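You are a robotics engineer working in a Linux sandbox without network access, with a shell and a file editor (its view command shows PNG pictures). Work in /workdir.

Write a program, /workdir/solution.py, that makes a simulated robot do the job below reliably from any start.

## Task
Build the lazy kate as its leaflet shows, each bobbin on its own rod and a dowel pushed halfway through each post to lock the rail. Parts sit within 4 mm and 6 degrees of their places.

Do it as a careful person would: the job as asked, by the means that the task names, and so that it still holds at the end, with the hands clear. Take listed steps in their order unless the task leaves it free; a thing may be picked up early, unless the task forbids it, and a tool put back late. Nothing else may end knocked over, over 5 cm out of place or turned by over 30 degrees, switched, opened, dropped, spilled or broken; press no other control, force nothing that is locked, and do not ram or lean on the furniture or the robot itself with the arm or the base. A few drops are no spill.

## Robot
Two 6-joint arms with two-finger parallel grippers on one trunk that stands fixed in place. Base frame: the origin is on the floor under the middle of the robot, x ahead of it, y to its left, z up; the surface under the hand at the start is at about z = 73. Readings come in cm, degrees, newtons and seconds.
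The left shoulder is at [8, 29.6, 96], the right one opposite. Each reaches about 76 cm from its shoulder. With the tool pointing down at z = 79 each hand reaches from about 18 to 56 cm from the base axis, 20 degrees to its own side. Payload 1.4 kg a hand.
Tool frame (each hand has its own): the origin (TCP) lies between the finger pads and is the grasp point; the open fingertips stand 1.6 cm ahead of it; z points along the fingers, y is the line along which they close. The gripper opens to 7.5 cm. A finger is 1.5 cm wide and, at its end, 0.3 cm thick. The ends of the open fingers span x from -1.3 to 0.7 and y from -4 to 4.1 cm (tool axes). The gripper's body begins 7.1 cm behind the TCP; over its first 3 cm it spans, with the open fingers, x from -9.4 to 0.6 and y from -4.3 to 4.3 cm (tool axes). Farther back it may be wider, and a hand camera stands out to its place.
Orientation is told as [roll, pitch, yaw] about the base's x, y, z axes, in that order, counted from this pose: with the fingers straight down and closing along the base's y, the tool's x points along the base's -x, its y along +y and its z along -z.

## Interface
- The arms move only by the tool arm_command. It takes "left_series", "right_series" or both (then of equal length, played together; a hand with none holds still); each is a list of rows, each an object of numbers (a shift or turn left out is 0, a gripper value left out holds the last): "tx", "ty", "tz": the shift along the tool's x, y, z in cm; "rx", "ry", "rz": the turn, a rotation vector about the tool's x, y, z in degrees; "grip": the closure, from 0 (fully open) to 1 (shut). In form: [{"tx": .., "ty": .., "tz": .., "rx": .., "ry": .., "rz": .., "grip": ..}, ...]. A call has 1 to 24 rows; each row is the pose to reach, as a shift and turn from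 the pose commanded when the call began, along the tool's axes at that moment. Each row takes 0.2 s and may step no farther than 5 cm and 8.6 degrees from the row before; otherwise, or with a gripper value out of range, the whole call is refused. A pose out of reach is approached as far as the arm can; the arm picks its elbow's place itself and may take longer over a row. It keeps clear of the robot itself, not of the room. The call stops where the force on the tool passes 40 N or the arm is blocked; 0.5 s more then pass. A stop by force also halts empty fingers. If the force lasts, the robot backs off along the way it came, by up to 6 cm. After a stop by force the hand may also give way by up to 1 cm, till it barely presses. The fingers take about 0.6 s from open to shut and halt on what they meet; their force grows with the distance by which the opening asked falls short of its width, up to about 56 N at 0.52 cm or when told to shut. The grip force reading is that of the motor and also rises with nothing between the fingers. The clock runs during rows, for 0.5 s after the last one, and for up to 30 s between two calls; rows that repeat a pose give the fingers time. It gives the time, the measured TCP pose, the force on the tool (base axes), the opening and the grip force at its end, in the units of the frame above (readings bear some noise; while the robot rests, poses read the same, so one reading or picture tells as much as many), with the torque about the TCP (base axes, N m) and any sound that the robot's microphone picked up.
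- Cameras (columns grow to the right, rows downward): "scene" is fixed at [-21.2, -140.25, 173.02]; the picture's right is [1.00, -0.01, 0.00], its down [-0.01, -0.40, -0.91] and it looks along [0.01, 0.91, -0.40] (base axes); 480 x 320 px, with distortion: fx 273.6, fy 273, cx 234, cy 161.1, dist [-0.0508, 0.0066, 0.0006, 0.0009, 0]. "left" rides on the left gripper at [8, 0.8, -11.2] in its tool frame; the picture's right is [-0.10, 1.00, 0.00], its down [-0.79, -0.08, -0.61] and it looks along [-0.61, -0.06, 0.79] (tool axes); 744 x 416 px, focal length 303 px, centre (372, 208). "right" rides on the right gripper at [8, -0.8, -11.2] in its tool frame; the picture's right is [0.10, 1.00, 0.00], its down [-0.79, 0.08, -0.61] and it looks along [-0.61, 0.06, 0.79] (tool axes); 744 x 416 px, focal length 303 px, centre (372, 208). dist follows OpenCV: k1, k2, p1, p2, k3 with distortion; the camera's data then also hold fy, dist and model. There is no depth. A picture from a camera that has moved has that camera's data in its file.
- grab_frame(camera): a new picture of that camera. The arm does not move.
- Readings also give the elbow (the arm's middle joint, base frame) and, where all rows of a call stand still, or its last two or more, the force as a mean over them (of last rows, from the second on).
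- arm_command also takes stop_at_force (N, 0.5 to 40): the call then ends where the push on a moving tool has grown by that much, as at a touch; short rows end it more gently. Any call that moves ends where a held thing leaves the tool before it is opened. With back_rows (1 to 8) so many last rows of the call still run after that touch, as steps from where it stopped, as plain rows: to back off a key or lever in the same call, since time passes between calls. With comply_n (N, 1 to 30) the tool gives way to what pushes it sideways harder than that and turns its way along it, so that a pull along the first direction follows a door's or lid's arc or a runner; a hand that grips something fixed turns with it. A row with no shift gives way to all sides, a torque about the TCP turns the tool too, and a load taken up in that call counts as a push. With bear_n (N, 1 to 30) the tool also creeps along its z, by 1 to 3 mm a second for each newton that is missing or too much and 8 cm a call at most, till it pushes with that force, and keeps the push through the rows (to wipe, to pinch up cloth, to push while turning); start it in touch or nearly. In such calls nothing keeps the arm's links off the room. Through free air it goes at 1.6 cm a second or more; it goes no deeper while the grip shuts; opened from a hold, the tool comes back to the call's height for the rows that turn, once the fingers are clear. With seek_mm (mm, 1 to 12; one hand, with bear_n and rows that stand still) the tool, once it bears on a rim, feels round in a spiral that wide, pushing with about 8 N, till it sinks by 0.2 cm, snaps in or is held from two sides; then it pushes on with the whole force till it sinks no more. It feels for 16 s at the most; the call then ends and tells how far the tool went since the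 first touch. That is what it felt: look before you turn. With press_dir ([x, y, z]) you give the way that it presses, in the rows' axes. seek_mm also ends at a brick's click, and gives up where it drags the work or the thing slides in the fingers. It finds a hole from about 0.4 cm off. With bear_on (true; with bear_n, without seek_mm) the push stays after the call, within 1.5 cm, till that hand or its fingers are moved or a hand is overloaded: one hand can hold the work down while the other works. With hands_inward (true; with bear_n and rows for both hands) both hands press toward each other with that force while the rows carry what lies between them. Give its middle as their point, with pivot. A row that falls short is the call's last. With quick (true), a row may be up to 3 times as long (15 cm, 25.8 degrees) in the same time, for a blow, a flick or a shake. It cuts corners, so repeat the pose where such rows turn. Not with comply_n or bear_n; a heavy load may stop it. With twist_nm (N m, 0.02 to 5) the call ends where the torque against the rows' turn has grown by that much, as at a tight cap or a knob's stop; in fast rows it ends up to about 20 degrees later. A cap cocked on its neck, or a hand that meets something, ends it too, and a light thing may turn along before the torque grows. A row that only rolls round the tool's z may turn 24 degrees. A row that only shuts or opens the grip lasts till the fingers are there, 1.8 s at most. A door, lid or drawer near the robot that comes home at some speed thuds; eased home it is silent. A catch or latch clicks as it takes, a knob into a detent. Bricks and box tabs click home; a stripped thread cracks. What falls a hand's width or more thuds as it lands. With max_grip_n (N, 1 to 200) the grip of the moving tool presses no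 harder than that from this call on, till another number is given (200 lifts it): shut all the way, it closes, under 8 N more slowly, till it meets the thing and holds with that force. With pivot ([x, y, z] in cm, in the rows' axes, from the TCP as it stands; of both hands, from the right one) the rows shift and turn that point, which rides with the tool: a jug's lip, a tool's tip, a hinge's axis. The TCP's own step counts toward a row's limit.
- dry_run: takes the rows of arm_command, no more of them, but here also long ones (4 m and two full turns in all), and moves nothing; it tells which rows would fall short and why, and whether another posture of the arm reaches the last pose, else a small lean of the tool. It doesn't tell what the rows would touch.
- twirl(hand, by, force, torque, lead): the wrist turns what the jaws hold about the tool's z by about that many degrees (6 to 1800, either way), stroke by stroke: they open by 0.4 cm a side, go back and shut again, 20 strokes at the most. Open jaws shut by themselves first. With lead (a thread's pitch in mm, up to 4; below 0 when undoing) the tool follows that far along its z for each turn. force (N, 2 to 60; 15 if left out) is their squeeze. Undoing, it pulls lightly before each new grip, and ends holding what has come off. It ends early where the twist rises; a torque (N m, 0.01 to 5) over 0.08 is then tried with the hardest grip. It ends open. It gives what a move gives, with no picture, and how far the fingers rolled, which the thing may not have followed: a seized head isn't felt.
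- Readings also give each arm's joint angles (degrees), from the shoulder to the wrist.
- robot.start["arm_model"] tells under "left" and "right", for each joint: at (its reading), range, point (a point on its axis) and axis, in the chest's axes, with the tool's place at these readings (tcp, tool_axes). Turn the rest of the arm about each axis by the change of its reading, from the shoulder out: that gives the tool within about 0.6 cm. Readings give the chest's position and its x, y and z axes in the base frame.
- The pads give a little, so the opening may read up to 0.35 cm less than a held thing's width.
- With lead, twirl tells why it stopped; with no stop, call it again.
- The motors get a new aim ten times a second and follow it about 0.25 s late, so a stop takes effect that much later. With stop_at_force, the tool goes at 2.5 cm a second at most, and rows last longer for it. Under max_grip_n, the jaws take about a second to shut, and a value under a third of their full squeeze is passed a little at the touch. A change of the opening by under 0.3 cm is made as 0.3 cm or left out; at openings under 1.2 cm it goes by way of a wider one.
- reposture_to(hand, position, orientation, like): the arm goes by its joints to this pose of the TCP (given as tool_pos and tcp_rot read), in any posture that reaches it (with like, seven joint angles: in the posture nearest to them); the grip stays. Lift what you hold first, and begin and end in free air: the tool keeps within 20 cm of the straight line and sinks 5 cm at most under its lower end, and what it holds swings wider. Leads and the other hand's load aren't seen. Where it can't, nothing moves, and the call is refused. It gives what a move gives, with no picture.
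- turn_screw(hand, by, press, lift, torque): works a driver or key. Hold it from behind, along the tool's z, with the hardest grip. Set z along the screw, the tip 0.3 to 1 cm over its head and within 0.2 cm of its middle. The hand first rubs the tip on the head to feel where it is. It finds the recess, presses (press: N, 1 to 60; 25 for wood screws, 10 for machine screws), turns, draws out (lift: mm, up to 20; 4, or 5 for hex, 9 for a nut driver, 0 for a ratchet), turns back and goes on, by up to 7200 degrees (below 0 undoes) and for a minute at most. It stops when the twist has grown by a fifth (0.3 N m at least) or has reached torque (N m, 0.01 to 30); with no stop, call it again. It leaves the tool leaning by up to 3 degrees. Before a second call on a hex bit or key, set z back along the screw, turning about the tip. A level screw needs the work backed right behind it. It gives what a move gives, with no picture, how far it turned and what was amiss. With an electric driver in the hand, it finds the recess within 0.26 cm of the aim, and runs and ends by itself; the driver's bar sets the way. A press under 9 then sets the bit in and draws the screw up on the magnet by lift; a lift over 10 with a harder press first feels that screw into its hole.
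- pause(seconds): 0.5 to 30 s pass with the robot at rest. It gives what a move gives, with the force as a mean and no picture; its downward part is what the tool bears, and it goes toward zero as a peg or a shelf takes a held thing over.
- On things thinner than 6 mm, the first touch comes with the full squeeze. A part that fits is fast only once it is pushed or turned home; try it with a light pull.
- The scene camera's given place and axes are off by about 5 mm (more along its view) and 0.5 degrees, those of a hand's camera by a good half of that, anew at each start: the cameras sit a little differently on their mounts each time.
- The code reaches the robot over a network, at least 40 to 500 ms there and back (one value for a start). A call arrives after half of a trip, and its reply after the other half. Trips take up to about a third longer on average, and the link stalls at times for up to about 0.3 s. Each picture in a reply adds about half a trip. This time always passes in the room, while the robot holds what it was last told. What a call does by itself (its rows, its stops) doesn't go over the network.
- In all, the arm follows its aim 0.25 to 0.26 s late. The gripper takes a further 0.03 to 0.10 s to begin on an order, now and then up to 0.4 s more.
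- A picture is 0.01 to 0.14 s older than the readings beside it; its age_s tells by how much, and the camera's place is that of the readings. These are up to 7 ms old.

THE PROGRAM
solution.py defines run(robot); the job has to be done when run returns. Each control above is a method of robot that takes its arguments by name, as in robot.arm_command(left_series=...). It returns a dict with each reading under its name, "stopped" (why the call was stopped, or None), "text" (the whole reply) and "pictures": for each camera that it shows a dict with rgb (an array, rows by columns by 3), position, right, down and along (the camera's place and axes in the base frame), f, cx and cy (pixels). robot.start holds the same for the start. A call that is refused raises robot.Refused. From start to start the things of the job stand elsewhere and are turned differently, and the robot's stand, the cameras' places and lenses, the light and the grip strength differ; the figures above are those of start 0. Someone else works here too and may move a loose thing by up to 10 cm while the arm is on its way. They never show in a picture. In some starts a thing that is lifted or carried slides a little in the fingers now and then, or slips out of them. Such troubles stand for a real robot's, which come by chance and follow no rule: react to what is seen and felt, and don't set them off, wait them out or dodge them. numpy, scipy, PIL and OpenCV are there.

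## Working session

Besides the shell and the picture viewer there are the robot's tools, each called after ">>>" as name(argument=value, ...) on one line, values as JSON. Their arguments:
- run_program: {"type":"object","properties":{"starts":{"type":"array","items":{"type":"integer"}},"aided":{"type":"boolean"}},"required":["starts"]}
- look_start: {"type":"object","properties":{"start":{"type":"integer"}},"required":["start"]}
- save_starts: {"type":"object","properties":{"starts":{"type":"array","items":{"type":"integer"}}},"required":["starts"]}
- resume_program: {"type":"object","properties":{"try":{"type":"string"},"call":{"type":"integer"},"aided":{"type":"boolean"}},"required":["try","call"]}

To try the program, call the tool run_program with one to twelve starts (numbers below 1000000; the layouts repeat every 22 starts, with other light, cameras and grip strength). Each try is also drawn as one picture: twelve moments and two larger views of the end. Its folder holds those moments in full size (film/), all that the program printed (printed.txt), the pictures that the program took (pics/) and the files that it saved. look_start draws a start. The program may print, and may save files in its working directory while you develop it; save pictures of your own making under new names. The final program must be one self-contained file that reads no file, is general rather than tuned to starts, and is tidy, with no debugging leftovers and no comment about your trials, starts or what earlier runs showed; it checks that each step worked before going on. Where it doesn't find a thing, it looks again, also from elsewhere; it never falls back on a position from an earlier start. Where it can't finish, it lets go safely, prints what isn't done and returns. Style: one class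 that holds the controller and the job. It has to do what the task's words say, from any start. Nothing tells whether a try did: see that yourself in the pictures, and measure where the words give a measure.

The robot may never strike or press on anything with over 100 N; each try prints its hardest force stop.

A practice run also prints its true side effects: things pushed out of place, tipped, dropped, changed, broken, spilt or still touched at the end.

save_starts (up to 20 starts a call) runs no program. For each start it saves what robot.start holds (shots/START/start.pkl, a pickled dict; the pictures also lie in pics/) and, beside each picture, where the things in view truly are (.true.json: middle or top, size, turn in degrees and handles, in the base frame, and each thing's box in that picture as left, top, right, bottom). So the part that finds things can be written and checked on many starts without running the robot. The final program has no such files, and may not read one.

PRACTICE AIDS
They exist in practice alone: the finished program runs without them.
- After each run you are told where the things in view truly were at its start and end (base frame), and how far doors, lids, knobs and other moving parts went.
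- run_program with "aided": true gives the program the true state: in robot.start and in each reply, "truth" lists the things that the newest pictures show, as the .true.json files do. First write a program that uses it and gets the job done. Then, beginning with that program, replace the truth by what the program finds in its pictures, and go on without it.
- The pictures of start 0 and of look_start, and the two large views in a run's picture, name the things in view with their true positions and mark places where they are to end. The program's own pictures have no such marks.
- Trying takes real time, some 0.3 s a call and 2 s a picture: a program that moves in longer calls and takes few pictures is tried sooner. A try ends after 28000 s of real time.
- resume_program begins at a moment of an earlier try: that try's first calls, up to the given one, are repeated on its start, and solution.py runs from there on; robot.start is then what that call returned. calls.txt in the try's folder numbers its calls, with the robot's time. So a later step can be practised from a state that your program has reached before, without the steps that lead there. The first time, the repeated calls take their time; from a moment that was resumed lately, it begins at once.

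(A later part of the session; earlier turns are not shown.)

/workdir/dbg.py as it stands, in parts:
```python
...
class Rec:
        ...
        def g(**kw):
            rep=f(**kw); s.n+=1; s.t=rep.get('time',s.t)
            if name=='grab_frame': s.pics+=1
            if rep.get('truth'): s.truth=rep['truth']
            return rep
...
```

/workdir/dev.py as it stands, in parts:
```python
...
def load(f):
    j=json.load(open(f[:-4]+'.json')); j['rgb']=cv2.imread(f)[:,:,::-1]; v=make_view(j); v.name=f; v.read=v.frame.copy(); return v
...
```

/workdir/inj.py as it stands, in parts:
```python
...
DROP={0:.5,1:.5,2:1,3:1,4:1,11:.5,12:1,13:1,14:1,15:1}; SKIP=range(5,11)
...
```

>>> run_program(starts=[45,46,47,48,49,50,51,52,53,54,55,56], aided=true)

```text
start 45: the program ran to its end; ended at 1655 s after 903 calls; force stops 0; side effects: none; picture: runs/027_start45/film.png
truly, at the start (base frame, cm): leather brake washer middle [36.5, 41.0, 74.9], turned -90.0 degrees; red plying bobbin middle [29.1, -38.8, 78.9], turned 120.0 degrees; steel bobbin rod middle [56.5, 33.5, 81.4], turned -90.0 degrees; leather brake washer middle [36.5, 33.5, 74.9], turned -90.0 degrees; yellow plying bobbin middle [64.8, -25.1, 78.9], turned 23.0 degrees; steel bobbin rod middle [56.5, 27.0, 81.4], turned -90.0 degrees; leather brake washer middle [36.5, 26.0, 74.9], turned -90.0 degrees; blue plying bobbin middle [58.6, -8.7, 78.9], turned -38.0 degrees; end post middle [46.5, 38.0, 82.3], turned -90.0 degrees; locking dowel middle [34.0, -21.0, 75.4], turned -90.0 degrees; end post middle [46.5, 29.0, 82.3], turned -90.0 degrees; locking dowel middle [34.0, -27.0, 75.4], turned -90.0 degrees; top rail middle [35.2, 6.0, 74.9], turned -101.0 degrees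; wooden yarn guide middle [56.5, -34.0, 78.3], turned -90.0 degrees; black tension peg middle [60.1, -37.8, 76.2], turned -129.0 degrees; lazy kate base middle [46.5, 3.0, 75.1], turned -90.0 degrees
truly, at the end (base frame, cm): steel bobbin rod middle [47.2, 28.3, 76.3], turned -89.0 degrees; leather brake washer middle [36.5, 41.0, 74.9], turned -90.0 degrees; red plying bobbin middle [27.3, -46.7, 75.7], turned 173.0 degrees; steel bobbin rod middle [41.6, 9.2, 76.7], turned -137.0 degrees; leather brake washer middle [36.5, 33.5, 74.9], turned -90.0 degrees; yellow plying bobbin middle [64.8, -25.1, 78.9], turned 23.0 degrees; steel bobbin rod middle [47.7, 9.9, 81.9], turned 33.0 degrees; leather brake washer middle [36.5, 26.0, 74.9], turned -90.0 degrees; blue plying bobbin middle [58.6, -8.7, 78.9], turned -38.0 degrees; end post middle [39.8, 20.0, 76.2], turned 118.0 degrees; locking dowel middle [47.8, -9.8, 89.1], turned 90.0 degrees; end post middle [47.7, -9.8, 82.7], turned -90.0 degrees; locking dowel middle [34.0, -27.0, 75.4], turned -90.0 degrees; top rail middle [35.1, 6.1, 74.9], turned -100.0 degrees; wooden yarn guide middle [42.8, -0.5, 78.9], turned 90.0 degrees; black tension peg middle [43.1, 13.0, 77.0], turned -100.0 degrees
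The lazy kate is built.
calls 903 real 1665 cpu 258

start 46: the program ran to its end; ended at 1721 s after 808 calls; force stops 0; side effects: none; picture: runs/027_start46/film.png
truly, at the start (base frame, cm): steel bobbin rod middle [51.5, 35.0, 81.4], turned -90.0 degrees; leather brake washer middle [31.5, 36.0, 74.9], turned -90.0 degrees; red plying bobbin middle [44.7, -40.2, 78.9], turned -109.0 degrees; steel bobbin rod middle [51.5, 28.5, 81.4], turned -90.0 degrees; leather brake washer middle [31.5, 28.5, 74.9], turned -90.0 degrees; yellow plying bobbin middle [34.4, -53.9, 75.7], turned 171.0 degrees; steel bobbin rod middle [51.5, 22.0, 81.4], turned -90.0 degrees; leather brake washer middle [31.5, 21.0, 74.9], turned -90.0 degrees; blue plying bobbin middle [53.3, -11.5, 78.9], turned -48.0 degrees; end post middle [41.5, 33.0, 82.3], turned -90.0 degrees; locking dowel middle [29.0, -26.0, 75.4], turned -90.0 degrees; end post middle [41.5, 24.0, 82.3], turned -90.0 degrees; locking dowel middle [29.0, -32.0, 75.4], turned -90.0 degrees; top rail middle [27.3, 2.7, 75.1], turned 105.0 degrees; wooden yarn guide middle [51.5, -39.0, 78.3], turned -90.0 degrees; black tension peg middle [57.1, -18.6, 76.2], turned 177.0 degrees
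truly, at the end (base frame, cm): steel bobbin rod middle [42.7, 5.0, 81.9], turned 33.0 degrees; leather brake washer middle [31.5, 36.0, 74.9], turned -90.0 degrees; red plying bobbin middle [44.7, -40.2, 78.9], turned -109.0 degrees; steel bobbin rod middle [39.3, 9.8, 76.7], turned -110.0 degrees; leather brake washer middle [31.5, 28.5, 74.9], turned -90.0 degrees; yellow plying bobbin middle [34.4, -53.9, 75.7], turned 171.0 degrees; steel bobbin rod middle [42.7, 19.0, 74.3], turned -111.0 degrees; leather brake washer middle [31.6, 21.3, 74.9], turned -87.0 degrees; blue plying bobbin middle [53.3, -11.1, 78.9], turned -50.0 degrees; end post middle [42.7, 10.8, 82.7], turned -90.0 degrees; locking dowel middle [42.7, -14.9, 89.1], turned -91.0 degrees; end post middle [42.8, -14.8, 82.7], turned -91.0 degrees; locking dowel middle [42.7, 10.8, 89.1], turned -90.0 degrees; top rail middle [42.8, -2.1, 88.1], turned 90.0 degrees; wooden yarn guide middle [37.9, -5.5, 78.9], turned -90.0 degrees; black tension peg middle [38.0, 8.0, 77.0], turned -37.0 degrees
The lazy kate is built.
calls 808 real 1724 cpu 258

start 47: the program ran to its end; ended at 1657 s after 846 calls; force stops 0; side effects: none; picture: runs/027_start47/film.png
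truly, at the start (base frame, cm): steel bobbin rod middle [56.5, 45.0, 81.4], turned -90.0 degrees; leather brake washer middle [36.5, 46.0, 74.9], turned -90.0 degrees; red plying bobbin middle [46.7, -21.0, 78.9], turned 179.0 degrees; steel bobbin rod middle [56.5, 38.5, 81.4], turned -90.0 degrees; leather brake washer middle [36.5, 38.5, 74.9], turned -90.0 degrees; yellow plying bobbin middle [65.3, -22.0, 78.9], turned 66.0 degrees; steel bobbin rod middle [56.5, 32.0, 81.4], turned -90.0 degrees; leather brake washer middle [36.5, 31.0, 74.9], turned -90.0 degrees; blue plying bobbin middle [55.5, -19.1, 78.9], turned 27.0 degrees; end post middle [46.5, 43.0, 82.3], turned -90.0 degrees; locking dowel middle [34.0, -16.0, 75.4], turned -90.0 degrees; end post middle [46.5, 34.0, 82.3], turned -90.0 degrees; locking dowel middle [34.0, -22.0, 75.4], turned -90.0 degrees; top rail middle [32.5, 8.0, 75.3], turned -90.0 degrees; wooden yarn guide middle [56.5, -29.0, 78.3], turned -90.0 degrees; black tension peg middle [28.5, -30.0, 76.2], turned 24.0 degrees
truly, at the end (base frame, cm): steel bobbin rod middle [47.7, 15.0, 81.9], turned -4.0 degrees; red plying bobbin middle [46.7, -21.0, 78.9], turned 179.0 degrees; steel bobbin rod middle [43.6, 18.7, 76.7], turned -94.0 degrees; yellow plying bobbin middle [65.3, -22.0, 78.9], turned 66.0 degrees; steel bobbin rod middle [48.5, 30.9, 74.3], turned 86.0 degrees; leather brake washer middle [36.5, 31.0, 74.9], turned -90.0 degrees; blue plying bobbin middle [55.5, -19.1, 78.9], turned 27.0 degrees; end post middle [47.7, 20.8, 82.7], turned -90.0 degrees; locking dowel middle [47.9, -4.8, 89.1], turned -90.0 degrees; end post middle [47.7, -4.9, 82.7], turned -90.0 degrees; locking dowel middle [47.7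, 20.8, 89.1], turned 91.0 degrees; top rail middle [47.7, 8.0, 88.1], turned -90.0 degrees; wooden yarn guide middle [51.9, -18.8, 78.1], turned -90.0 degrees; black tension peg middle [39.6, -6.9, 74.8], turned 34.0 degrees; lazy kate base middle [46.5, 8.0, 75.1], turned -90.0 degrees
The lazy kate is built.
calls 846 real 1727 cpu 332

start 48: the program ran to its end; ended at 1647 s after 912 calls; force stops 1, the hardest at 40 N; side effects: none; picture: runs/027_start48/film.png
truly, at the start (base frame, cm): steel bobbin rod middle [51.5, 45.0, 81.4], turned -90.0 degrees; leather brake washer middle [31.5, 46.0, 74.9], turned -90.0 degrees; red plying bobbin middle [60.0, -24.0, 78.9], turned 136.0 degrees; steel bobbin rod middle [51.5, 38.5, 81.4], turned -90.0 degrees; leather brake washer middle [31.5, 38.5, 74.9], turned -90.0 degrees; yellow plying bobbin middle [41.1, -32.2, 78.9], turned 87.0 degrees; steel bobbin rod middle [51.5, 32.0, 81.4], turned -90.0 degrees; leather brake washer middle [31.5, 31.0, 74.9], turned -90.0 degrees; blue plying bobbin middle [49.3, -16.2, 78.9], turned 136.0 degrees; end post middle [41.5, 43.0, 82.3], turned -90.0 degrees; locking dowel middle [29.0, -16.0, 75.4], turned -90.0 degrees; end post middle [41.5, 34.0, 82.3], turned -90.0 degrees; locking dowel middle [29.0, -22.0, 75.4], turned -90.0 degrees; top rail middle [23.2, 8.7, 74.5], turned 93.0 degrees; wooden yarn guide middle [51.5, -29.0, 78.3], turned -90.0 degrees; black tension peg middle [59.1, -33.8, 76.2], turned -47.0 degrees
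truly, at the end (base frame, cm): steel bobbin rod middle [53.2, 23.2, 74.3], turned 128.0 degrees; red plying bobbin middle [60.0, -24.0, 78.9], turned 136.0 degrees; steel bobbin rod middle [41.9, 27.7, 74.3], turned -92.0 degrees; yellow plying bobbin middle [41.1, -32.2, 78.9], turned 87.0 degrees; steel bobbin rod middle [48.2, -23.2, 74.3], turned 61.0 degrees; blue plying bobbin middle [49.3, -16.3, 78.9], turned 135.0 degrees; end post middle [42.8, 20.8, 82.7], turned -90.0 degrees; locking dowel middle [42.6, -4.8, 89.1], turned -88.0 degrees; end post middle [42.7, -4.8, 82.7], turned -90.0 degrees; locking dowel middle [42.9, 20.8, 89.1], turned -90.0 degrees; top rail middle [42.7, 7.9, 88.1], turned 90.0 degrees; wooden yarn guide middle [37.9, 4.4, 78.9], turned -90.0 degrees; black tension peg middle [38.1, 18.0, 77.0], turned -60.0 degrees; lazy kate base middle [41.5, 7.9, 75.1], turned -90.0 degrees; blue work board middle [50.5, 8.0, 74.9], turned -90.0 degrees
The lazy kate is built.
calls 912 real 1605 cpu 248

start 49: the program ran to its end; ended at 1556 s after 862 calls; force stops 0; side effects: none; picture: runs/027_start49/film.png
truly, at the start (base frame, cm): steel bobbin rod middle [56.5, 35.0, 81.4], turned -90.0 degrees; leather brake washer middle [36.5, 36.0, 74.9], turned -90.0 degrees; red plying bobbin middle [48.6, -53.1, 75.7], turned 174.0 degrees; steel bobbin rod middle [56.5, 28.5, 81.4], turned -90.0 degrees; leather brake washer middle [36.5, 28.5, 74.9], turned -90.0 degrees; yellow plying bobbin middle [62.6, -40.5, 78.9], turned 1.0 degrees; steel bobbin rod middle [56.5, 22.0, 81.4], turned -90.0 degrees; leather brake washer middle [36.5, 21.0, 74.9], turned -90.0 degrees; blue plying bobbin middle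 [59.0, -12.7, 78.9], turned -14.0 degrees; end post middle [46.5, 33.0, 82.3], turned -90.0 degrees; locking dowel middle [34.0, -26.0, 75.4], turned -90.0 degrees; end post middle [46.5, 24.0, 82.3], turned -90.0 degrees; locking dowel middle [34.0, -32.0, 75.4], turned -90.0 degrees; top rail middle [29.9, -6.4, 74.9], turned -100.0 degrees; wooden yarn guide middle [56.5, -39.0, 78.3], turned -90.0 degrees; black tension peg middle [66.1, -32.3, 76.2], turned -3.0 degrees
truly, at the end (base frame, cm): steel bobbin rod middle [65.3, 33.9, 74.3], turned -85.0 degrees; red plying bobbin middle [48.6, -53.1, 75.7], turned 174.0 degrees; steel bobbin rod middle [47.7, -2.1, 81.9], turned -35.0 degrees; leather brake washer middle [36.5, 28.5, 74.9], turned -90.0 degrees; yellow plying bobbin middle [62.6, -40.5, 78.9], turned 1.0 degrees; steel bobbin rod middle [47.7, -9.1, 81.9], turned -179.0 degrees; leather brake washer middle [36.5, 21.0, 74.9], turned -90.0 degrees; blue plying bobbin middle [59.0, -12.7, 78.9], turned -14.0 degrees; end post middle [67.2, 12.3, 75.1], turned -88.0 degrees; locking dowel middle [34.0, -26.0, 75.4], turned -90.0 degrees; end post middle [71.3, 9.6, 75.1], turned -84.0 degrees; locking dowel middle [34.0, -32.0, 75.4], turned -90.0 degrees; top rail middle [29.9, -6.5, 74.9], turned -100.0 degrees; wooden yarn guide middle [42.8, -5.5, 78.9], turned 90.0 degrees; black tension peg middle [43.1, 8.0, 77.0], turned 66.0 degrees
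The lazy kate is built.
calls 862 real 1465 cpu 220

start 50: the program ran to its end; ended at 1940 s after 801 calls; force stops 0; side effects: kate rod was dropped, not set down; kate post was dropped, not set down; kate rod was dropped, not set down; kate rod was dropped, not set down; picture: runs/027_start50/film.png
truly, at the start (base frame, cm): steel bobbin rod middle [51.5, 35.0, 81.4], turned -90.0 degrees; leather brake washer middle [31.5, 36.0, 74.9], turned -90.0 degrees; red plying bobbin middle [37.7, -39.7, 78.9], turned -58.0 degrees; steel bobbin rod middle [51.5, 28.5, 81.4], turned -90.0 degrees; leather brake washer middle [31.5, 28.5, 74.9], turned -90.0 degrees; yellow plying bobbin middle [27.6, -43.0, 78.9], turned 131.0 degrees; steel bobbin rod middle [51.5, 22.0, 81.4], turned -90.0 degrees; leather brake washer middle [31.5, 21.0, 74.9], turned -90.0 degrees; blue plying bobbin middle [53.8, -19.9, 78.9], turned -46.0 degrees; end post middle [41.5, 33.0, 82.3], turned -90.0 degrees; locking dowel middle [29.0, -26.0, 75.4], turned -90.0 degrees; end post middle [41.5, 24.0, 82.3], turned -90.0 degrees; locking dowel middle [29.0, -32.0, 75.4], turned -90.0 degrees; top rail middle [27.5, -2.0, 75.3], turned -90.0 degrees; wooden yarn guide middle [51.5, -39.0, 78.3], turned -90.0 degrees; black tension peg middle [57.5, -33.2, 76.2], turned 5.0 degrees
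truly, at the end (base frame, cm): steel bobbin rod middle [42.7, 5.0, 81.9], turned 56.0 degrees; leather brake washer middle [31.5, 36.0, 74.9], turned -90.0 degrees; red plying bobbin middle [37.7, -39.7, 78.9], turned -58.0 degrees; steel bobbin rod middle [25.2, -24.6, 74.3], turned -89.0 degrees; leather brake washer middle [31.5, 28.5, 74.9], turned -90.0 degrees; yellow plying bobbin middle [27.6, -43.0, 78.9], turned 131.0 degrees; steel bobbin rod middle [42.7, -9.0, 81.9], turned 124.0 degrees; leather brake washer middle [31.5, 21.0, 74.9], turned -90.0 degrees; blue plying bobbin middle [53.8, -19.9, 78.9], turned -46.0 degrees; end post middle [42.7, 10.8, 82.7], turned -91.0 degrees; locking dowel middle [42.8, -14.9, 89.1], turned -90.0 degrees; end post middle [42.7, -14.8, 82.7], turned -90.0 degrees; locking dowel middle [42.7, 10.8, 89.1], turned 90.0 degrees; top rail middle [42.7, -2.0, 88.1], turned -90.0 degrees; wooden yarn guide middle [49.1, -25.7, 78.1], turned -89.0 degrees; black tension peg middle [38.0, 8.0, 77.0], turned -111.0 degrees
The lazy kate is built.
calls 801 real 1838 cpu 374

start 51: the program ran to its end; ended at 2090 s after 1073 calls; force stops 0; side effects: kate rod was dropped, not set down; kate rod was dropped, not set down; kate post was dropped, not set down; kate rail was dropped, not set down; kate rod was dropped, not set down; picture: runs/027_start51/film.png
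truly, at the start (base frame, cm): leather brake washer middle [36.5, 41.0, 74.9], turned -90.0 degrees; red plying bobbin middle [50.3, -36.4, 78.9], turned 42.0 degrees; leather brake washer middle [36.5, 33.5, 74.9], turned -90.0 degrees; yellow plying bobbin middle [30.4, -36.0, 78.9], turned -107.0 degrees; steel bobbin rod middle [56.5, 27.0, 81.4], turned -90.0 degrees; leather brake washer middle [36.5, 26.0, 74.9], turned -90.0 degrees; blue plying bobbin middle [48.0, -22.8, 78.9], turned -112.0 degrees; end post middle [46.5, 38.0, 82.3], turned -90.0 degrees; locking dowel middle [34.0, -21.0, 75.4], turned -90.0 degrees; end post middle [46.5, 29.0, 82.3], turned -90.0 degrees; locking dowel middle [34.0, -27.0, 75.4], turned -90.0 degrees; top rail middle [32.5, 3.0, 75.3], turned -90.0 degrees; wooden yarn guide middle [56.5, -34.0, 78.3], turned -90.0 degrees; black tension peg middle [56.8, -29.5, 76.2], turned -155.0 degrees; lazy kate base middle [46.5, 3.0, 75.1], turned -90.0 degrees; blue work board middle [55.5, 3.0, 74.9], turned -90.0 degrees
truly, at the end (base frame, cm): steel bobbin rod middle [64.3, 25.9, 74.3], turned -71.0 degrees; leather brake washer middle [36.8, 41.1, 74.9], turned -90.0 degrees; red plying bobbin middle [50.2, -36.5, 78.9], turned 45.0 degrees; steel bobbin rod middle [48.0, 10.0, 81.9], turned 33.0 degrees; leather brake washer middle [36.7, 33.6, 74.9], turned -90.0 degrees; yellow plying bobbin middle [30.5, -35.9, 78.9], turned -107.0 degrees; steel bobbin rod middle [50.7, 26.2, 74.3], turned -98.0 degrees; leather brake washer middle [35.4, 25.2, 74.8], turned -93.0 degrees; blue plying bobbin middle [48.1, -22.7, 78.9], turned -113.0 degrees; end post middle [48.0, 15.8, 82.7], turned -92.0 degrees; locking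 dowel middle [47.8, -9.7, 89.1], turned -88.0 degrees; end post middle [47.9, -9.7, 82.7], turned -91.0 degrees; locking dowel middle [47.9, 15.8, 89.1], turned -90.0 degrees; top rail middle [47.9, 3.1, 88.1], turned -90.0 degrees; wooden yarn guide middle [55.6, -27.1, 78.1], turned -90.0 degrees; black tension peg middle [43.3, 13.1, 77.0], turned 141.0 degrees
The lazy kate is built.
calls 1073 real 2002 cpu 424

start 52: the program ran to its end; ended at 1601 s after 869 calls; force stops 0; side effects: kate rod was dropped, not set down; kate post was dropped, not set down; kate rod was dropped, not set down; kate rail was dropped, not set down; picture: runs/027_start52/film.png
truly, at the start (base frame, cm): leather brake washer middle [36.5, 31.0, 74.9], turned -90.0 degrees; red plying bobbin middle [55.2, -58.8, 75.7], turned 5.0 degrees; steel bobbin rod middle [56.5, 23.5, 81.4], turned -90.0 degrees; leather brake washer middle [36.5, 23.5, 74.9], turned -90.0 degrees; yellow plying bobbin middle [60.1, -17.8, 78.9], turned 84.0 degrees; steel bobbin rod middle [56.5, 17.0, 81.4], turned -90.0 degrees; leather brake washer middle [36.5, 16.0, 74.9], turned -90.0 degrees; blue plying bobbin middle [46.6, -29.2, 78.9], turned -80.0 degrees; end post middle [46.5, 28.0, 82.3], turned -90.0 degrees; locking dowel middle [34.0, -31.0, 75.4], turned -90.0 degrees; end post middle [46.5, 19.0, 82.3], turned -90.0 degrees; locking dowel middle [34.0, -37.0, 75.4], turned -90.0 degrees; top rail middle [34.1, -11.7, 75.1], turned 77.0 degrees; wooden yarn guide middle [56.5, -44.0, 78.3], turned -90.0 degrees; black tension peg middle [57.5, -25.0, 76.2], turned -56.0 degrees; lazy kate base middle [46.5, -7.0, 75.1], turned -90.0 degrees
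truly, at the end (base frame, cm): steel bobbin rod middle [62.8, 8.4, 74.3], turned -166.0 degrees; red plying bobbin middle [55.2, -58.8, 75.7], turned 5.0 degrees; steel bobbin rod middle [47.5, 18.6, 76.3], turned -95.0 degrees; leather brake washer middle [35.4, 22.4, 74.8], turned -81.0 degrees; yellow plying bobbin middle [60.1, -17.8, 78.9], turned 84.0 degrees; steel bobbin rod middle [31.4, 13.0, 74.3], turned 180.0 degrees; leather brake washer middle [36.5, 16.0, 74.9], turned -90.0 degrees; blue plying bobbin middle [46.6, -29.2, 78.9], turned -80.0 degrees; end post middle [47.8, 5.8, 82.7], turned 90.0 degrees; locking dowel middle [47.8, -19.8, 89.1], turned -91.0 degrees; end post middle [47.8, -19.8, 82.7], turned -90.0 degrees; locking dowel middle [47.8, 5.9, 89.1], turned -90.0 degrees; top rail middle [39.0, -8.6, 74.9], turned 91.0 degrees; wooden yarn guide middle [42.9, -10.5, 78.9], turned 90.0 degrees; black tension peg middle [43.1, 3.1, 77.0], turned -56.0 degrees; lazy kate base middle [46.6, -7.0, 75.1], turned -90.0 degrees
The lazy kate is built.
calls 869 real 1463 cpu 224

start 53: the program ran to its end; ended at 2033 s after 996 calls; force stops 0; side effects: kate post on the floor; picture: runs/027_start53/film.png
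truly, at the start (base frame, cm): steel bobbin rod middle [51.5, 40.0, 81.4], turned -90.0 degrees; leather brake washer middle [31.5, 41.0, 74.9], turned -90.0 degrees; red plying bobbin middle [43.2, -31.1, 78.9], turned 169.0 degrees; steel bobbin rod middle [51.5, 33.5, 81.4], turned -90.0 degrees; leather brake washer middle [31.5, 33.5, 74.9], turned -90.0 degrees; yellow plying bobbin middle [61.0, -23.2, 78.9], turned 142.0 degrees; steel bobbin rod middle [51.5, 27.0, 81.4], turned -90.0 degrees; leather brake washer middle [31.5, 26.0, 74.9], turned -90.0 degrees; blue plying bobbin middle [24.1, -34.3, 78.9], turned -25.0 degrees; end post middle [41.5, 38.0, 82.3], turned -90.0 degrees; locking dowel middle [29.0, -21.0, 75.4], turned -90.0 degrees; end post middle [41.5, 29.0, 82.3], turned -90.0 degrees; locking dowel middle [29.0, -27.0, 75.4], turned -90.0 degrees; top rail middle [26.6, 6.4, 75.3], turned 90.0 degrees; wooden yarn guide middle [51.5, -34.0, 78.3], turned -90.0 degrees; black tension peg middle [32.1, -3.2, 76.2], turned 124.0 degrees
truly, at the end (base frame, cm): red plying bobbin middle [43.2, -31.1, 78.9], turned 169.0 degrees; steel bobbin rod middle [42.2, 25.0, 74.3], turned -89.0 degrees; yellow plying bobbin middle [61.0, -23.2, 78.9], turned 142.0 degrees; steel bobbin rod middle [42.7, 3.0, 81.9], turned 90.0 degrees; blue plying bobbin middle [24.1, -34.3, 78.9], turned -25.0 degrees; locking dowel middle [42.8, -9.8, 89.1], turned -91.0 degrees; end post middle [42.8, -9.8, 82.7], turned -90.0 degrees; locking dowel middle [29.0, -27.0, 75.4], turned -90.0 degrees; top rail middle [26.6, 6.4, 75.3], turned 90.0 degrees; wooden yarn guide middle [43.2, -2.5, 77.0], turned 171.0 degrees; black tension peg middle [38.0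, 13.0, 77.0], turned 125.0 degrees; lazy kate base middle [41.5, 3.0, 75.1], turned -90.0 degrees
The lazy kate is built.
calls 996 real 1922 cpu 383

start 54: the program ran to its end; ended at 2039 s after 1188 calls; force stops 0; side effects: kate post was dropped, not set down; kate rod was dropped, not set down; kate rod was dropped, not set down; kate rail was dropped, not set down; picture: runs/027_start54/film.png
truly, at the start (base frame, cm): steel bobbin rod middle [56.5, 35.0, 81.4], turned -90.0 degrees; leather brake washer middle [36.5, 36.0, 74.9], turned -90.0 degrees; red plying bobbin middle [32.6, -44.8, 78.9], turned -167.0 degrees; steel bobbin rod middle [56.5, 28.5, 81.4], turned -90.0 degrees; leather brake washer middle [36.5, 28.5, 74.9], turned -90.0 degrees; yellow plying bobbin middle [59.3, 6.4, 78.9], turned -140.0 degrees; steel bobbin rod middle [56.5, 22.0, 81.4], turned -90.0 degrees; leather brake washer middle [36.5, 21.0, 74.9], turned -90.0 degrees; blue plying bobbin middle [60.6, -30.1, 78.9], turned -138.0 degrees; end post middle [46.5, 33.0, 82.3], turned -90.0 degrees; locking dowel middle [34.0, -26.0, 75.4], turned -90.0 degrees; end post middle [46.5, 24.0, 82.3], turned -90.0 degrees; locking dowel middle [34.0, -32.0, 75.4], turned -90.0 degrees; top rail middle [32.5, -6.6, 75.1], turned 110.0 degrees; wooden yarn guide middle [56.5, -39.0, 78.3], turned -90.0 degrees; black tension peg middle [49.5, -46.2, 75.3], turned -29.0 degrees
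truly, at the end (base frame, cm): steel bobbin rod middle [48.8, 35.6, 74.3], turned -123.0 degrees; red plying bobbin middle [32.6, -44.8, 78.9], turned -167.0 degrees; steel bobbin rod middle [47.7, -2.0, 81.9], turned 111.0 degrees; leather brake washer middle [36.5, 28.5, 74.9], turned -90.0 degrees; yellow plying bobbin middle [60.7, 3.7, 78.9], turned -140.0 degrees; steel bobbin rod middle [48.8, 8.0, 76.7], turned -102.0 degrees; leather brake washer middle [36.5, 21.0, 74.9], turned -90.0 degrees; blue plying bobbin middle [60.6, -30.1, 78.9], turned -138.0 degrees; end post middle [47.8, 10.8, 82.7], turned -90.0 degrees; locking dowel middle [47.7, -14.9, 89.1], turned -90.0 degrees; end post middle [47.8, -14.9, 82.7], turned 90.0 degrees; locking dowel middle [47.8, 10.8, 89.1], turned -95.0 degrees; top rail middle [47.8, -2.1, 88.1], turned 90.0 degrees; wooden yarn guide middle [42.9, -5.6, 78.9], turned 89.0 degrees; black tension peg middle [41.8, -0.7, 77.2], turned 52.0 degrees
The lazy kate is built.
calls 1188 real 1894 cpu 293

start 55: the program ran to its end; ended at 1221 s after 711 calls; force stops 6, the hardest at 46 N; side effects: kate post on the floor; picture: runs/027_start55/film.png
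truly, at the start (base frame, cm): steel bobbin rod middle [56.5, 45.0, 81.4], turned -90.0 degrees; leather brake washer middle [36.5, 46.0, 74.9], turned -90.0 degrees; red plying bobbin middle [53.1, -22.3, 78.9], turned 120.0 degrees; steel bobbin rod middle [56.5, 38.5, 81.4], turned -90.0 degrees; leather brake washer middle [36.5, 38.5, 74.9], turned -90.0 degrees; yellow plying bobbin middle [57.5, 5.5, 78.9], turned 128.0 degrees; steel bobbin rod middle [56.5, 32.0, 81.4], turned -90.0 degrees; leather brake washer middle [36.5, 31.0, 74.9], turned -90.0 degrees; blue plying bobbin middle [65.2, -24.6, 78.9], turned -66.0 degrees; end post middle [46.5, 43.0, 82.3], turned -90.0 degrees; locking dowel middle [34.0, -16.0, 75.4], turned -90.0 degrees; end post middle [46.5, 34.0, 82.3], turned -90.0 degrees; locking dowel middle [34.0, -22.0, 75.4], turned -90.0 degrees; top rail middle [41.3, -11.3, 74.5], turned -177.0 degrees; wooden yarn guide middle [56.5, -29.0, 78.3], turned -90.0 degrees; black tension peg middle [37.2, -4.0, 76.2], turned 66.0 degrees
truly, at the end (base frame, cm): steel bobbin rod middle [65.8, 30.9, 74.3], turned -92.0 degrees; leather brake washer middle [36.6, 46.0, 74.9], turned -90.0 degrees; red plying bobbin middle [53.1, -22.3, 78.9], turned 120.0 degrees; steel bobbin rod middle [47.8, 15.0, 81.9], turned 119.0 degrees; leather brake washer middle [36.6, 38.5, 74.9], turned -90.0 degrees; yellow plying bobbin middle [57.5, 5.5, 78.9], turned 128.0 degrees; steel bobbin rod middle [50.7, 30.5, 74.3], turned 77.0 degrees; leather brake washer middle [36.6, 31.0, 74.9], turned -90.0 degrees; blue plying bobbin middle [65.2, -24.6, 78.9], turned -66.0 degrees; end post middle [47.8, 20.8, 82.7], turned -90.0 degrees; locking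 dowel middle [34.0, -16.0, 75.4], turned -90.0 degrees; end post middle [40.1, 29.7, 7.3], turned -148.0 degrees; locking dowel middle [47.8, 20.8, 89.1], turned 89.0 degrees; top rail middle [44.1, -12.4, 74.5], turned -177.0 degrees; wooden yarn guide middle [42.9, 4.4, 78.9], turned 90.0 degrees; black tension peg middle [43.1, 18.0, 77.0], turned -100.0 degrees
The lazy kate is built.
calls 711 real 1225 cpu 182

start 56: the program ran to its end; ended at 1297 s after 787 calls; force stops 0; side effects: none; picture: runs/027_start56/film.png
truly, at the start (base frame, cm): steel bobbin rod middle [56.5, 50.0, 81.4], turned -90.0 degrees; leather brake washer middle [36.5, 51.0, 74.9], turned -90.0 degrees; red plying bobbin middle [49.6, -28.0, 78.9], turned -114.0 degrees; steel bobbin rod middle [56.5, 43.5, 81.4], turned -90.0 degrees; leather brake washer middle [36.5, 43.5, 74.9], turned -90.0 degrees; yellow plying bobbin middle [50.8, -12.7, 78.9], turned 146.0 degrees; steel bobbin rod middle [56.5, 37.0, 81.4], turned -90.0 degrees; leather brake washer middle [36.5, 36.0, 74.9], turned -90.0 degrees; blue plying bobbin middle [39.7, -21.9, 78.9], turned 93.0 degrees; end post middle [46.5, 48.0, 82.3], turned -90.0 degrees; locking dowel middle [34.0, -11.0, 75.4], turned -90.0 degrees; end post middle [46.5, 39.0, 82.3], turned -90.0 degrees; locking dowel middle [34.0, -17.0, 75.4], turned -90.0 degrees; top rail middle [33.1, 11.7, 75.3], turned -100.0 degrees; wooden yarn guide middle [56.5, -24.0, 78.3], turned -90.0 degrees; black tension peg middle [38.9, -5.9, 76.2], turned -88.0 degrees
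truly, at the end (base frame, cm): steel bobbin rod middle [44.5, 29.1, 76.5], turned 39.0 degrees; leather brake washer middle [36.5, 51.0, 74.9], turned -90.0 degrees; red plying bobbin middle [49.6, -28.0, 78.9], turned -114.0 degrees; steel bobbin rod middle [46.5, 36.9, 74.3], turned 88.0 degrees; leather brake washer middle [36.5, 43.5, 74.9], turned -90.0 degrees; yellow plying bobbin middle [50.8, -12.7, 78.9], turned 146.0 degrees; steel bobbin rod middle [50.6, 32.3, 74.3], turned 81.0 degrees; leather brake washer middle [36.5, 36.0, 74.9], turned -90.0 degrees; blue plying bobbin middle [39.7, -21.9, 78.9], turned 93.0 degrees; end post middle [47.7, 25.9, 82.7], turned -90.0 degrees; locking dowel middle [47.6, 0.3, 89.1], turned -91.0 degrees; end post middle [47.7, 0.3, 82.7], turned -90.0 degrees; locking dowel middle [47.6, 25.9, 89.1], turned -90.0 degrees; top rail middle [47.7, 13.0, 88.1], turned -90.0 degrees; wooden yarn guide middle [54.2, -27.3, 75.5], turned -22.0 degrees; black tension peg middle [42.9, 23.1, 77.0], turned -59.0 degrees
The lazy kate is built.
calls 787 real 1377 cpu 209
```

```bash
cd /workdir && kill 9147; cat /tmp/a0.txt | cut -c1-200; cat > t34.py <<'EOF'
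# outcome of each injected drop
import re,glob,sys,pickle,numpy as np,os
np.set_printoptions(precision=1,suppress=True)
KEY={'rod':'steel','post':'post','rail':'top rail','peg':'tension peg','dowel':'dowel','guide':'guide','washer':'washer'}
for d in sorted(glob.glob(f'runs/{sys.argv[1]}_*')):
    L=open(d+'/notes.txt').read().split('\n'); S=pickle.load(open(d+'/states.pkl','rb'))
    T0=next(s['truth'] for s in S if s['truth'] and any('kate base' in t['name'] for t in s['truth'])); c=next(t['centre'] for t in T0 if 'kate base' in t['name']); K=np.array([c[0],c[1],73.9])
    for i,l in enumerate(L):
        m=re.match(r'\[(\d+)\] DROP (\d+) (\w+) (.*)',l)
        if not m: continue
        j=next((j for j in range(i,len(L)) if 'STEP' in L[j]),len(L)-2); seg=L[i:j]; n1=int(re.match(r'\[(\d+)',L[j])[1])
        tr=[x.split('TROUBLE ')[1].replace('the '+m[3],'').strip() for x in seg if 'TROUBLE' in x][1:]
        tr=[x for x in tr if not (m[3]=='dowel' and 'sit right' in x)]
        n0=int(m[1]); before=[np.array(t['centre']) for s in S if s['n']<n0 for t in s['truth'] or [] if KEY.get(m[3],m[3]) in t['name']]
        new=[(np.array(t['centre'])-K,t['yaw'],t['tilt']) for s in S if n0<s['n']<n1 for t in s['truth'] or [] if KEY.get(m[3],m[3]) in t['name'] and min(np.linalg.norm(before-np.array(t['centre']),axis=1))>1.5]
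        w=new[0] if new else None
        print(d[-7:],f'{n0}-{n1}',m[3],'h%.0f'%float(m[4].strip('[] ').split()[2]),w and '%s y%d t%d'%w,'GAVE UP' if any('GIVE UP' in x for x in seg) else 'ok',list(dict.fromkeys(tr)))
EOF
python t34.py 027 | cut -c1-230
```

```text
  post layout 16 at [ 2.37 13.97  3.59] axis [ 0.42 -0.91  0.  ] room 1.8 no hand can get at the post stops 0
  post layout 18 at [ 0.71 21.31  1.39] axis [0.97 0.26 0.  ] room 0.1 the post could not be picked up stops 40
  post layout 16 at [ 4.93 -5.76  3.79] axis [-0.94  0.34  0.  ] room 3.7 the post could not be picked up stops 40
  post layout 16 at [ 3.5  -0.54  3.79] axis [-0.64  0.77  0.  ] room 4.4 the post could not be picked up stops 40
no truth peg
no truth peg
  post layout 16 at [ 4.57 14.4   3.79] axis [-0.94  0.34  0.  ] room 1.8 no hand can get at the post stops 0
post 19 of 24 detours 128 cpu 314
  peg layout 1 at [ 7.87 -1.66  1.09] axis [0. 1. 0.] room 1.2 no hand can get at the peg stops 0
peg 23 of 24 detours 12 cpu 48
  rail layout 17 at [-7.9   4.53  0.6 ] axis [0. 0. 1.] room 0.0 no hand can get at the rail stops 0
  rail layout 12 at [-4.47 -7.66  3.37] axis [0.26 0.02 0.97] room 1.4 no hand can get at the rail stops 0
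  rail layout 18 at [-4.22  2.86  3.37] axis [ 0.26 -0.05  0.97] room 0.4 no hand can get at the rail stops 0
  rail layout 4 at [-5.1   3.2   3.37] axis [ 0.25 -0.07  0.97] room 0.6 no hand can get at the rail stops 0
rail 20 of 24 detours 0 cpu 14
start45 64-212 post h23 [-6.6 16.7  2.3] y128 t82 GAVE UP ['was not found']
start45 222-475 rod h23 [ 1.6 12.6  2.8] y-102 t90 GAVE UP ['could not be picked up']
start45 484-508 rod h19 [-4.7  6.7  2.8] y-104 t90 GAVE UP ['no hand can get at']
start45 518-608 rod h21 [ 0.7 25.3  2.4] y-89 t90 ok ['hangs on its way in']
start45 622-707 dowel h9 [ -8.4 -19.6   0.4] y-90 t1 ok []
start45 718-763 peg h19 [ 12.3 -19.2   2.3] y-127 t0 ok []
start45 774-837 guide h27 [  1.6 -22.5   0.9] y-83 t90 ok []bash: kill: (9147) - No such process
Traceback (most recent call last):
  File "/workdir/t34.py", line 7, in <module>
    T0=next(s['truth'] for s in S if s['truth'] and any('kate base' in t['name'] for t in s['truth'])); c=next(t['centre'] for t in T0 if 'kate base' in t['name']); K=np.array([c[0],c[1],73.9])
StopIteration
```

```bash
cd /workdir && python - <<'EOF'
s=open('t34.py').read()
a=s.index("    T0=next"); b=s.index("\n",a)
s=s[:a]+"    g=[t['centre'] for s_ in S[:6] for t in s_['truth'] or [] if 'dowel' in t['name']]; K=np.array((g[0][0]+12.5,max(c[1] for c in g)+24,73.9))"+s[b:]
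open('t34.py','w').write(s)
EOF
python t34.py 027 | cut -c1-200
```

```text
start45 64-212 post h23 [-6.6 16.7  2.3] y128 t82 GAVE UP ['was not found']
start45 222-475 rod h23 [ 1.6 12.6  2.8] y-102 t90 GAVE UP ['could not be picked up']
start45 484-508 rod h19 [-4.7  6.7  2.8] y-104 t90 GAVE UP ['no hand can get at']
start45 518-608 rod h21 [ 0.7 25.3  2.4] y-89 t90 ok ['hangs on its way in']
start45 622-707 dowel h9 [ -8.4 -19.6   0.4] y-90 t1 ok []
start45 718-763 peg h19 [ 12.3 -19.2   2.3] y-127 t0 ok []
start45 774-837 guide h27 [  1.6 -22.5   0.9] y-83 t90 ok []
start46 28-114 post h22 [12.  13.4  3.5] y-91 t87 ok []
start46 124-241 post h18 [ 1.4 17.5  8.2] y-92 t0 ok ['was not found']
start46 253-284 rod h16 [ 1.7 20.6  0.4] y-106 t90 GAVE UP ['no hand can get at']
start46 296-334 rod h20 [-2.5 11.5  2.8] y-116 t90 GAVE UP ['no hand can get at']
start46 344-430 rod h28 [-6.8 20.7  0.4] y88 t90 ok []
start46 443-504 rail h18 [-5.9  0.7  3.4] y98 t2 ok []
start46 515-572 dowel h11 [ -7.2 -16.5   0.4] y-90 t23 ok []
start46 588-680 dowel h19 [ -6.3 -22.    0.4] y-91 t1 ok []
start46 690-730 peg h16 [ 12.7 -16.9   0.9] y149 t78 ok []
start46 741-790 guide h24 [  8.3 -11.5   0.9] y-157 t94 ok []
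start47 57-102 post h19 [ 6.2 25.8  1.4] y-82 t90 ok []
start47 113-145 rod h19 [ 2.  22.9  0.4] y86 t90 GAVE UP ['no hand can get at']
start47 156-216 rod h23 [-2.9 10.7  2.8] y-95 t90 GAVE UP ['no hand can get at', 'could not be picked up']
start47 226-351 rod h28 [-10.5  15.4   1.7] y-121 t101 ok ['no hand can get at']
start47 405-456 dowel h11 [ -7.2 -16.7   0.4] y-89 t4 ok []
start47 469-518 dowel h25 [ -5.3 -11.1   2.7] y91 t135 ok []
start47 529-549 peg h24 [ -6.9 -14.9   0.9] y34 t78 GAVE UP ['no hand can get at']
start47 560-832 guide h20 [  5.4 -26.8   4.2] y-90 t0 GAVE UP ['was not found', 'could not be picked up']
start48 96-160 rod h14 [ 1.9 22.6  0.4] y-98 t90 GAVE UP ['was lost from sight in the left hand', 'no hand can get at']
start48 170-401 rod h20 [ 0.4 19.7  0.4] y-92 t90 GAVE UP ['could not be picked up', 'no hand can get at']
start48 410-444 rod h27 [11.7 15.2  0.4] y128 t90 GAVE UP ['no hand can get at']
start48 489-540 dowel h12 [ -8.  -17.3   0.4] y-91 t20 ok []
start48 554-661 dowel h16 [-7.7  4.4  1.7] y-85 t27 ok []
start48 673-713 peg h19 [-3.5 10.   7.5] y-60 t1 ok []
start48 724-898 guide h23 [-10.6  -4.6   0.7] y-7 t90 GAVE UP ['no hand can get at', 'does not sit right', 'was not found']
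start49 35-94 post h22 [13.5 13.   3.3] y-90 t71 GAVE UP ['no hand can get at']
start49 104-118 post h19 [10.4 17.3  1.2] y-91 t90 GAVE UP ['no hand can get at']
start49 128-200 rod h19 [ 3.8 17.   0.4] y81 t90 ok []
start49 212-461 rod h17 [ 1.2 25.6  2.4] y-94 t90 GAVE UP ['could not be picked up', 'does not sit right']
start49 473-703 rod h13 [18.8 35.9  0.4] y-85 t90 GAVE UP ['could not be picked up']
start49 715-763 peg h21 [1.6 5.9 4.7] y48 t0 ok []
start49 780-858 guide h22 [-7.4 -7.4  2.2] y-95 t120 ok []
start50 28-68 post h25 [-3.3 -0.8  3.6] y101 t90 ok []
start50 109-173 rod h24 [2.6 8.5 2.8] y-114 t90 ok ['no hand can get at']
start50 183-207 rod h18 [ 5.4 27.7  0.4] y-152 t90 GAVE UP ['no hand can get at']
start50 218-306 rod h26 [ 5.  28.8  1.8] y-122 t85 ok ['hangs on its way in']
start50 363-436 dowel h10 [ -7.8 -17.9   0.4] y-90 t1 ok []
start50 449-495 dowel h23 [-3.4 -5.5  2.7] y83 t147 ok []
start50 505-556 peg h22 [-4.6  2.2  3.3] y99 t78 ok []
start50 567-787 guide h24 [  7.6 -23.7   4.2] y-89 t3 GAVE UP ['no hand can get at', 'could not be picked up']
start51 59-100 post h22 [-10.3  18.2   1.4] y5 t90 ok []
start51 112-315 rod h22 [ 4.2 23.2  0.4] y-98 t90 GAVE UP ['no hand can get at', 'could not be picked up']
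start51 324-356 rod h26 [ 2.4 15.1  2.8] y-92 t90 GAVE UP ['no hand can get at']
start51 366-424 rod h20 [17.8 23.   0.4] y-71 t90 ok []
start51 437-539 rail h24 [-3.7 -0.8  3. ] y-91 t0 ok ['does not sit right']
start51 553-624 dowel h9 [ -8.2 -18.9   0.4] y-90 t10 ok []
start51 639-727 dowel h24 [-4.7 -9.5  2.7] y-92 t0 ok []
start51 752-797 peg h11 [-4.9  9.3  4.7] y157 t0 ok []
start51 807-1054 guide h14 [  9.1 -30.1   4.2] y-90 t0 GAVE UP ['could not be picked up', 'was not found']
start52 29-101 post h21 [12.8  3.1  1.2] y-37 t90 ok []
start52 111-190 post h24 [-10.1  26.7   1.6] y-94 t90 ok []
start52 201-238 rod h25 [ 6.1 20.1  0.4] y-122 t90 GAVE UP ['no hand can get at']
start52 249-308 rod h17 [ 1.  25.6  2.4] y-95 t90 GAVE UP ['no hand can get at']
start52 317-525 rod h25 [16.3 15.4  0.4] y-166 t90 GAVE UP ['could not be picked up', 'no hand can get at']
start52 540-577 rail h23 [-7.3 -1.8  1.1] y90 t19 GAVE UP ['no hand can get at']
start52 589-645 dowel h11 [ -6.8 -17.7   0.4] y-90 t5 ok []
start52 660-727 dowel h9 [-11.9 -28.3   0.4] y-90 t4 ok []
start52 737-782 peg h10 [-1.1  7.4  4.7] y-50 t0 ok []
start52 793-853 guide h15 [  5.1 -29.7   0.7] y-90 t90 ok []
start53 35-73 post h21 [9.4 5.6 1.2] y-174 t90 ok []
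start53 83-92 post h15 None GAVE UP ['the left arm did not arrive: None', 'no hand can get at']
start53 102-358 rod h14 [ 1.2 17.2  0.4] y-103 t90 GAVE UP ['could not be picked up']
start53 367-421 rod h18 [ 0.7 22.   0.4] y-89 t90 ok []
start53 432-496 rod h13 [0.5 7.3 9.9] y-134 t3 GAVE UP ['no hand can get at']
start53 508-582 dowel h9 [ -8.2 -18.7   0.4] y-91 t1 ok []
start53 592-641 peg h11 [-10.   -2.1   2.3] y90 t0 ok []
start53 663-959 guide h25 [ 1.7 -5.5  3.1] y171 t90 GAVE UP ['was not found', 'could not be picked up']
start54 30-70 post h22 [  5.  -12.3   3.8] y156 t90 ok []
start54 113-277 rod h26 [ 2.2 10.1  2.8] y-102 t90 GAVE UP ['no hand can get at', 'could not be picked up']
start54 289-349 rod h21 [ 0.6 20.7  0.4] y-97 t90 ok []
start54 360-632 rod h16 [ 2.3 37.6  0.4] y-123 t90 GAVE UP ['could not be picked up']
start54 646-693 rail h22 [-9.6  0.6  2.1] y79 t4 ok []
start54 707-778 dowel h9 [ -8.1 -19.5   0.4] y-89 t2 ok []
start54 794-888 dowel h23 [ -7.7 -12.6   1.7] y-99 t35 ok []
start54 899-1035 peg h20 [ 0.8  3.  17.1] y26 t0 GAVE UP ['was not found']
start54 1045-1093 guide h21 [-10.7  -6.3   0.7] y-76 t90 ok []
start55 29-131 post h14 [  2.1 -11.2  10.6] y-91 t5 GAVE UP ['was lost from sight in the left hand', 'was not found']
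start55 171-252 rod h21 [ 4.2 22.5  0.4] y77 t90 GAVE UP ['no hand can get at', 'was lost from sight in the left hand']
start55 262-444 rod h21 [ 0.  19.2  0.4] y-87 t90 GAVE UP ['no hand can get at', 'could not be picked up']
start55 453-506 rod h19 [19.3 22.9  0.4] y-92 t90 ok []
start55 520-568 dowel h21 [-4.  -3.   2.7] y88 t135 ok []
start55 578-623 peg h10 [-10.3  -6.8   0.9] y65 t78 ok []
start55 634-699 guide h22 [  1.2 -25.1   0.7] y-90 t90 ok []
start56 64-104 post h17 [ 0.9 30.1  8.2] y-90 t0 ok []
start56 115-148 rod h22 [ 5.6 12.6  6.8] y-99 t26 GAVE UP ['no hand can get at']
start56 158-272 rod h22 [-0.1 19.2  0.4] y-90 t90 GAVE UP ['could not be picked up', 'the left arm did not arrive: None']
start56 282-323 rod h30 [-6.5  6.9  2.7] y-88 t93 GAVE UP ['no hand can get at']
start56 379-431 dowel h15 [ -8.4 -17.4   0.4] y-103 t21 ok []
start56 445-533 dowel h13 [ -6.8 -21.4   0.4] y-89 t11 ok []
start56 544-621 peg h16 [-10.2   6.    2.3] y-53 t0 ok []
start56 631-771 guide h18 [  7.7 -40.3   1.6] y-22 t114 GAVE UP ['could not be picked up', 'no hand can get at']
```

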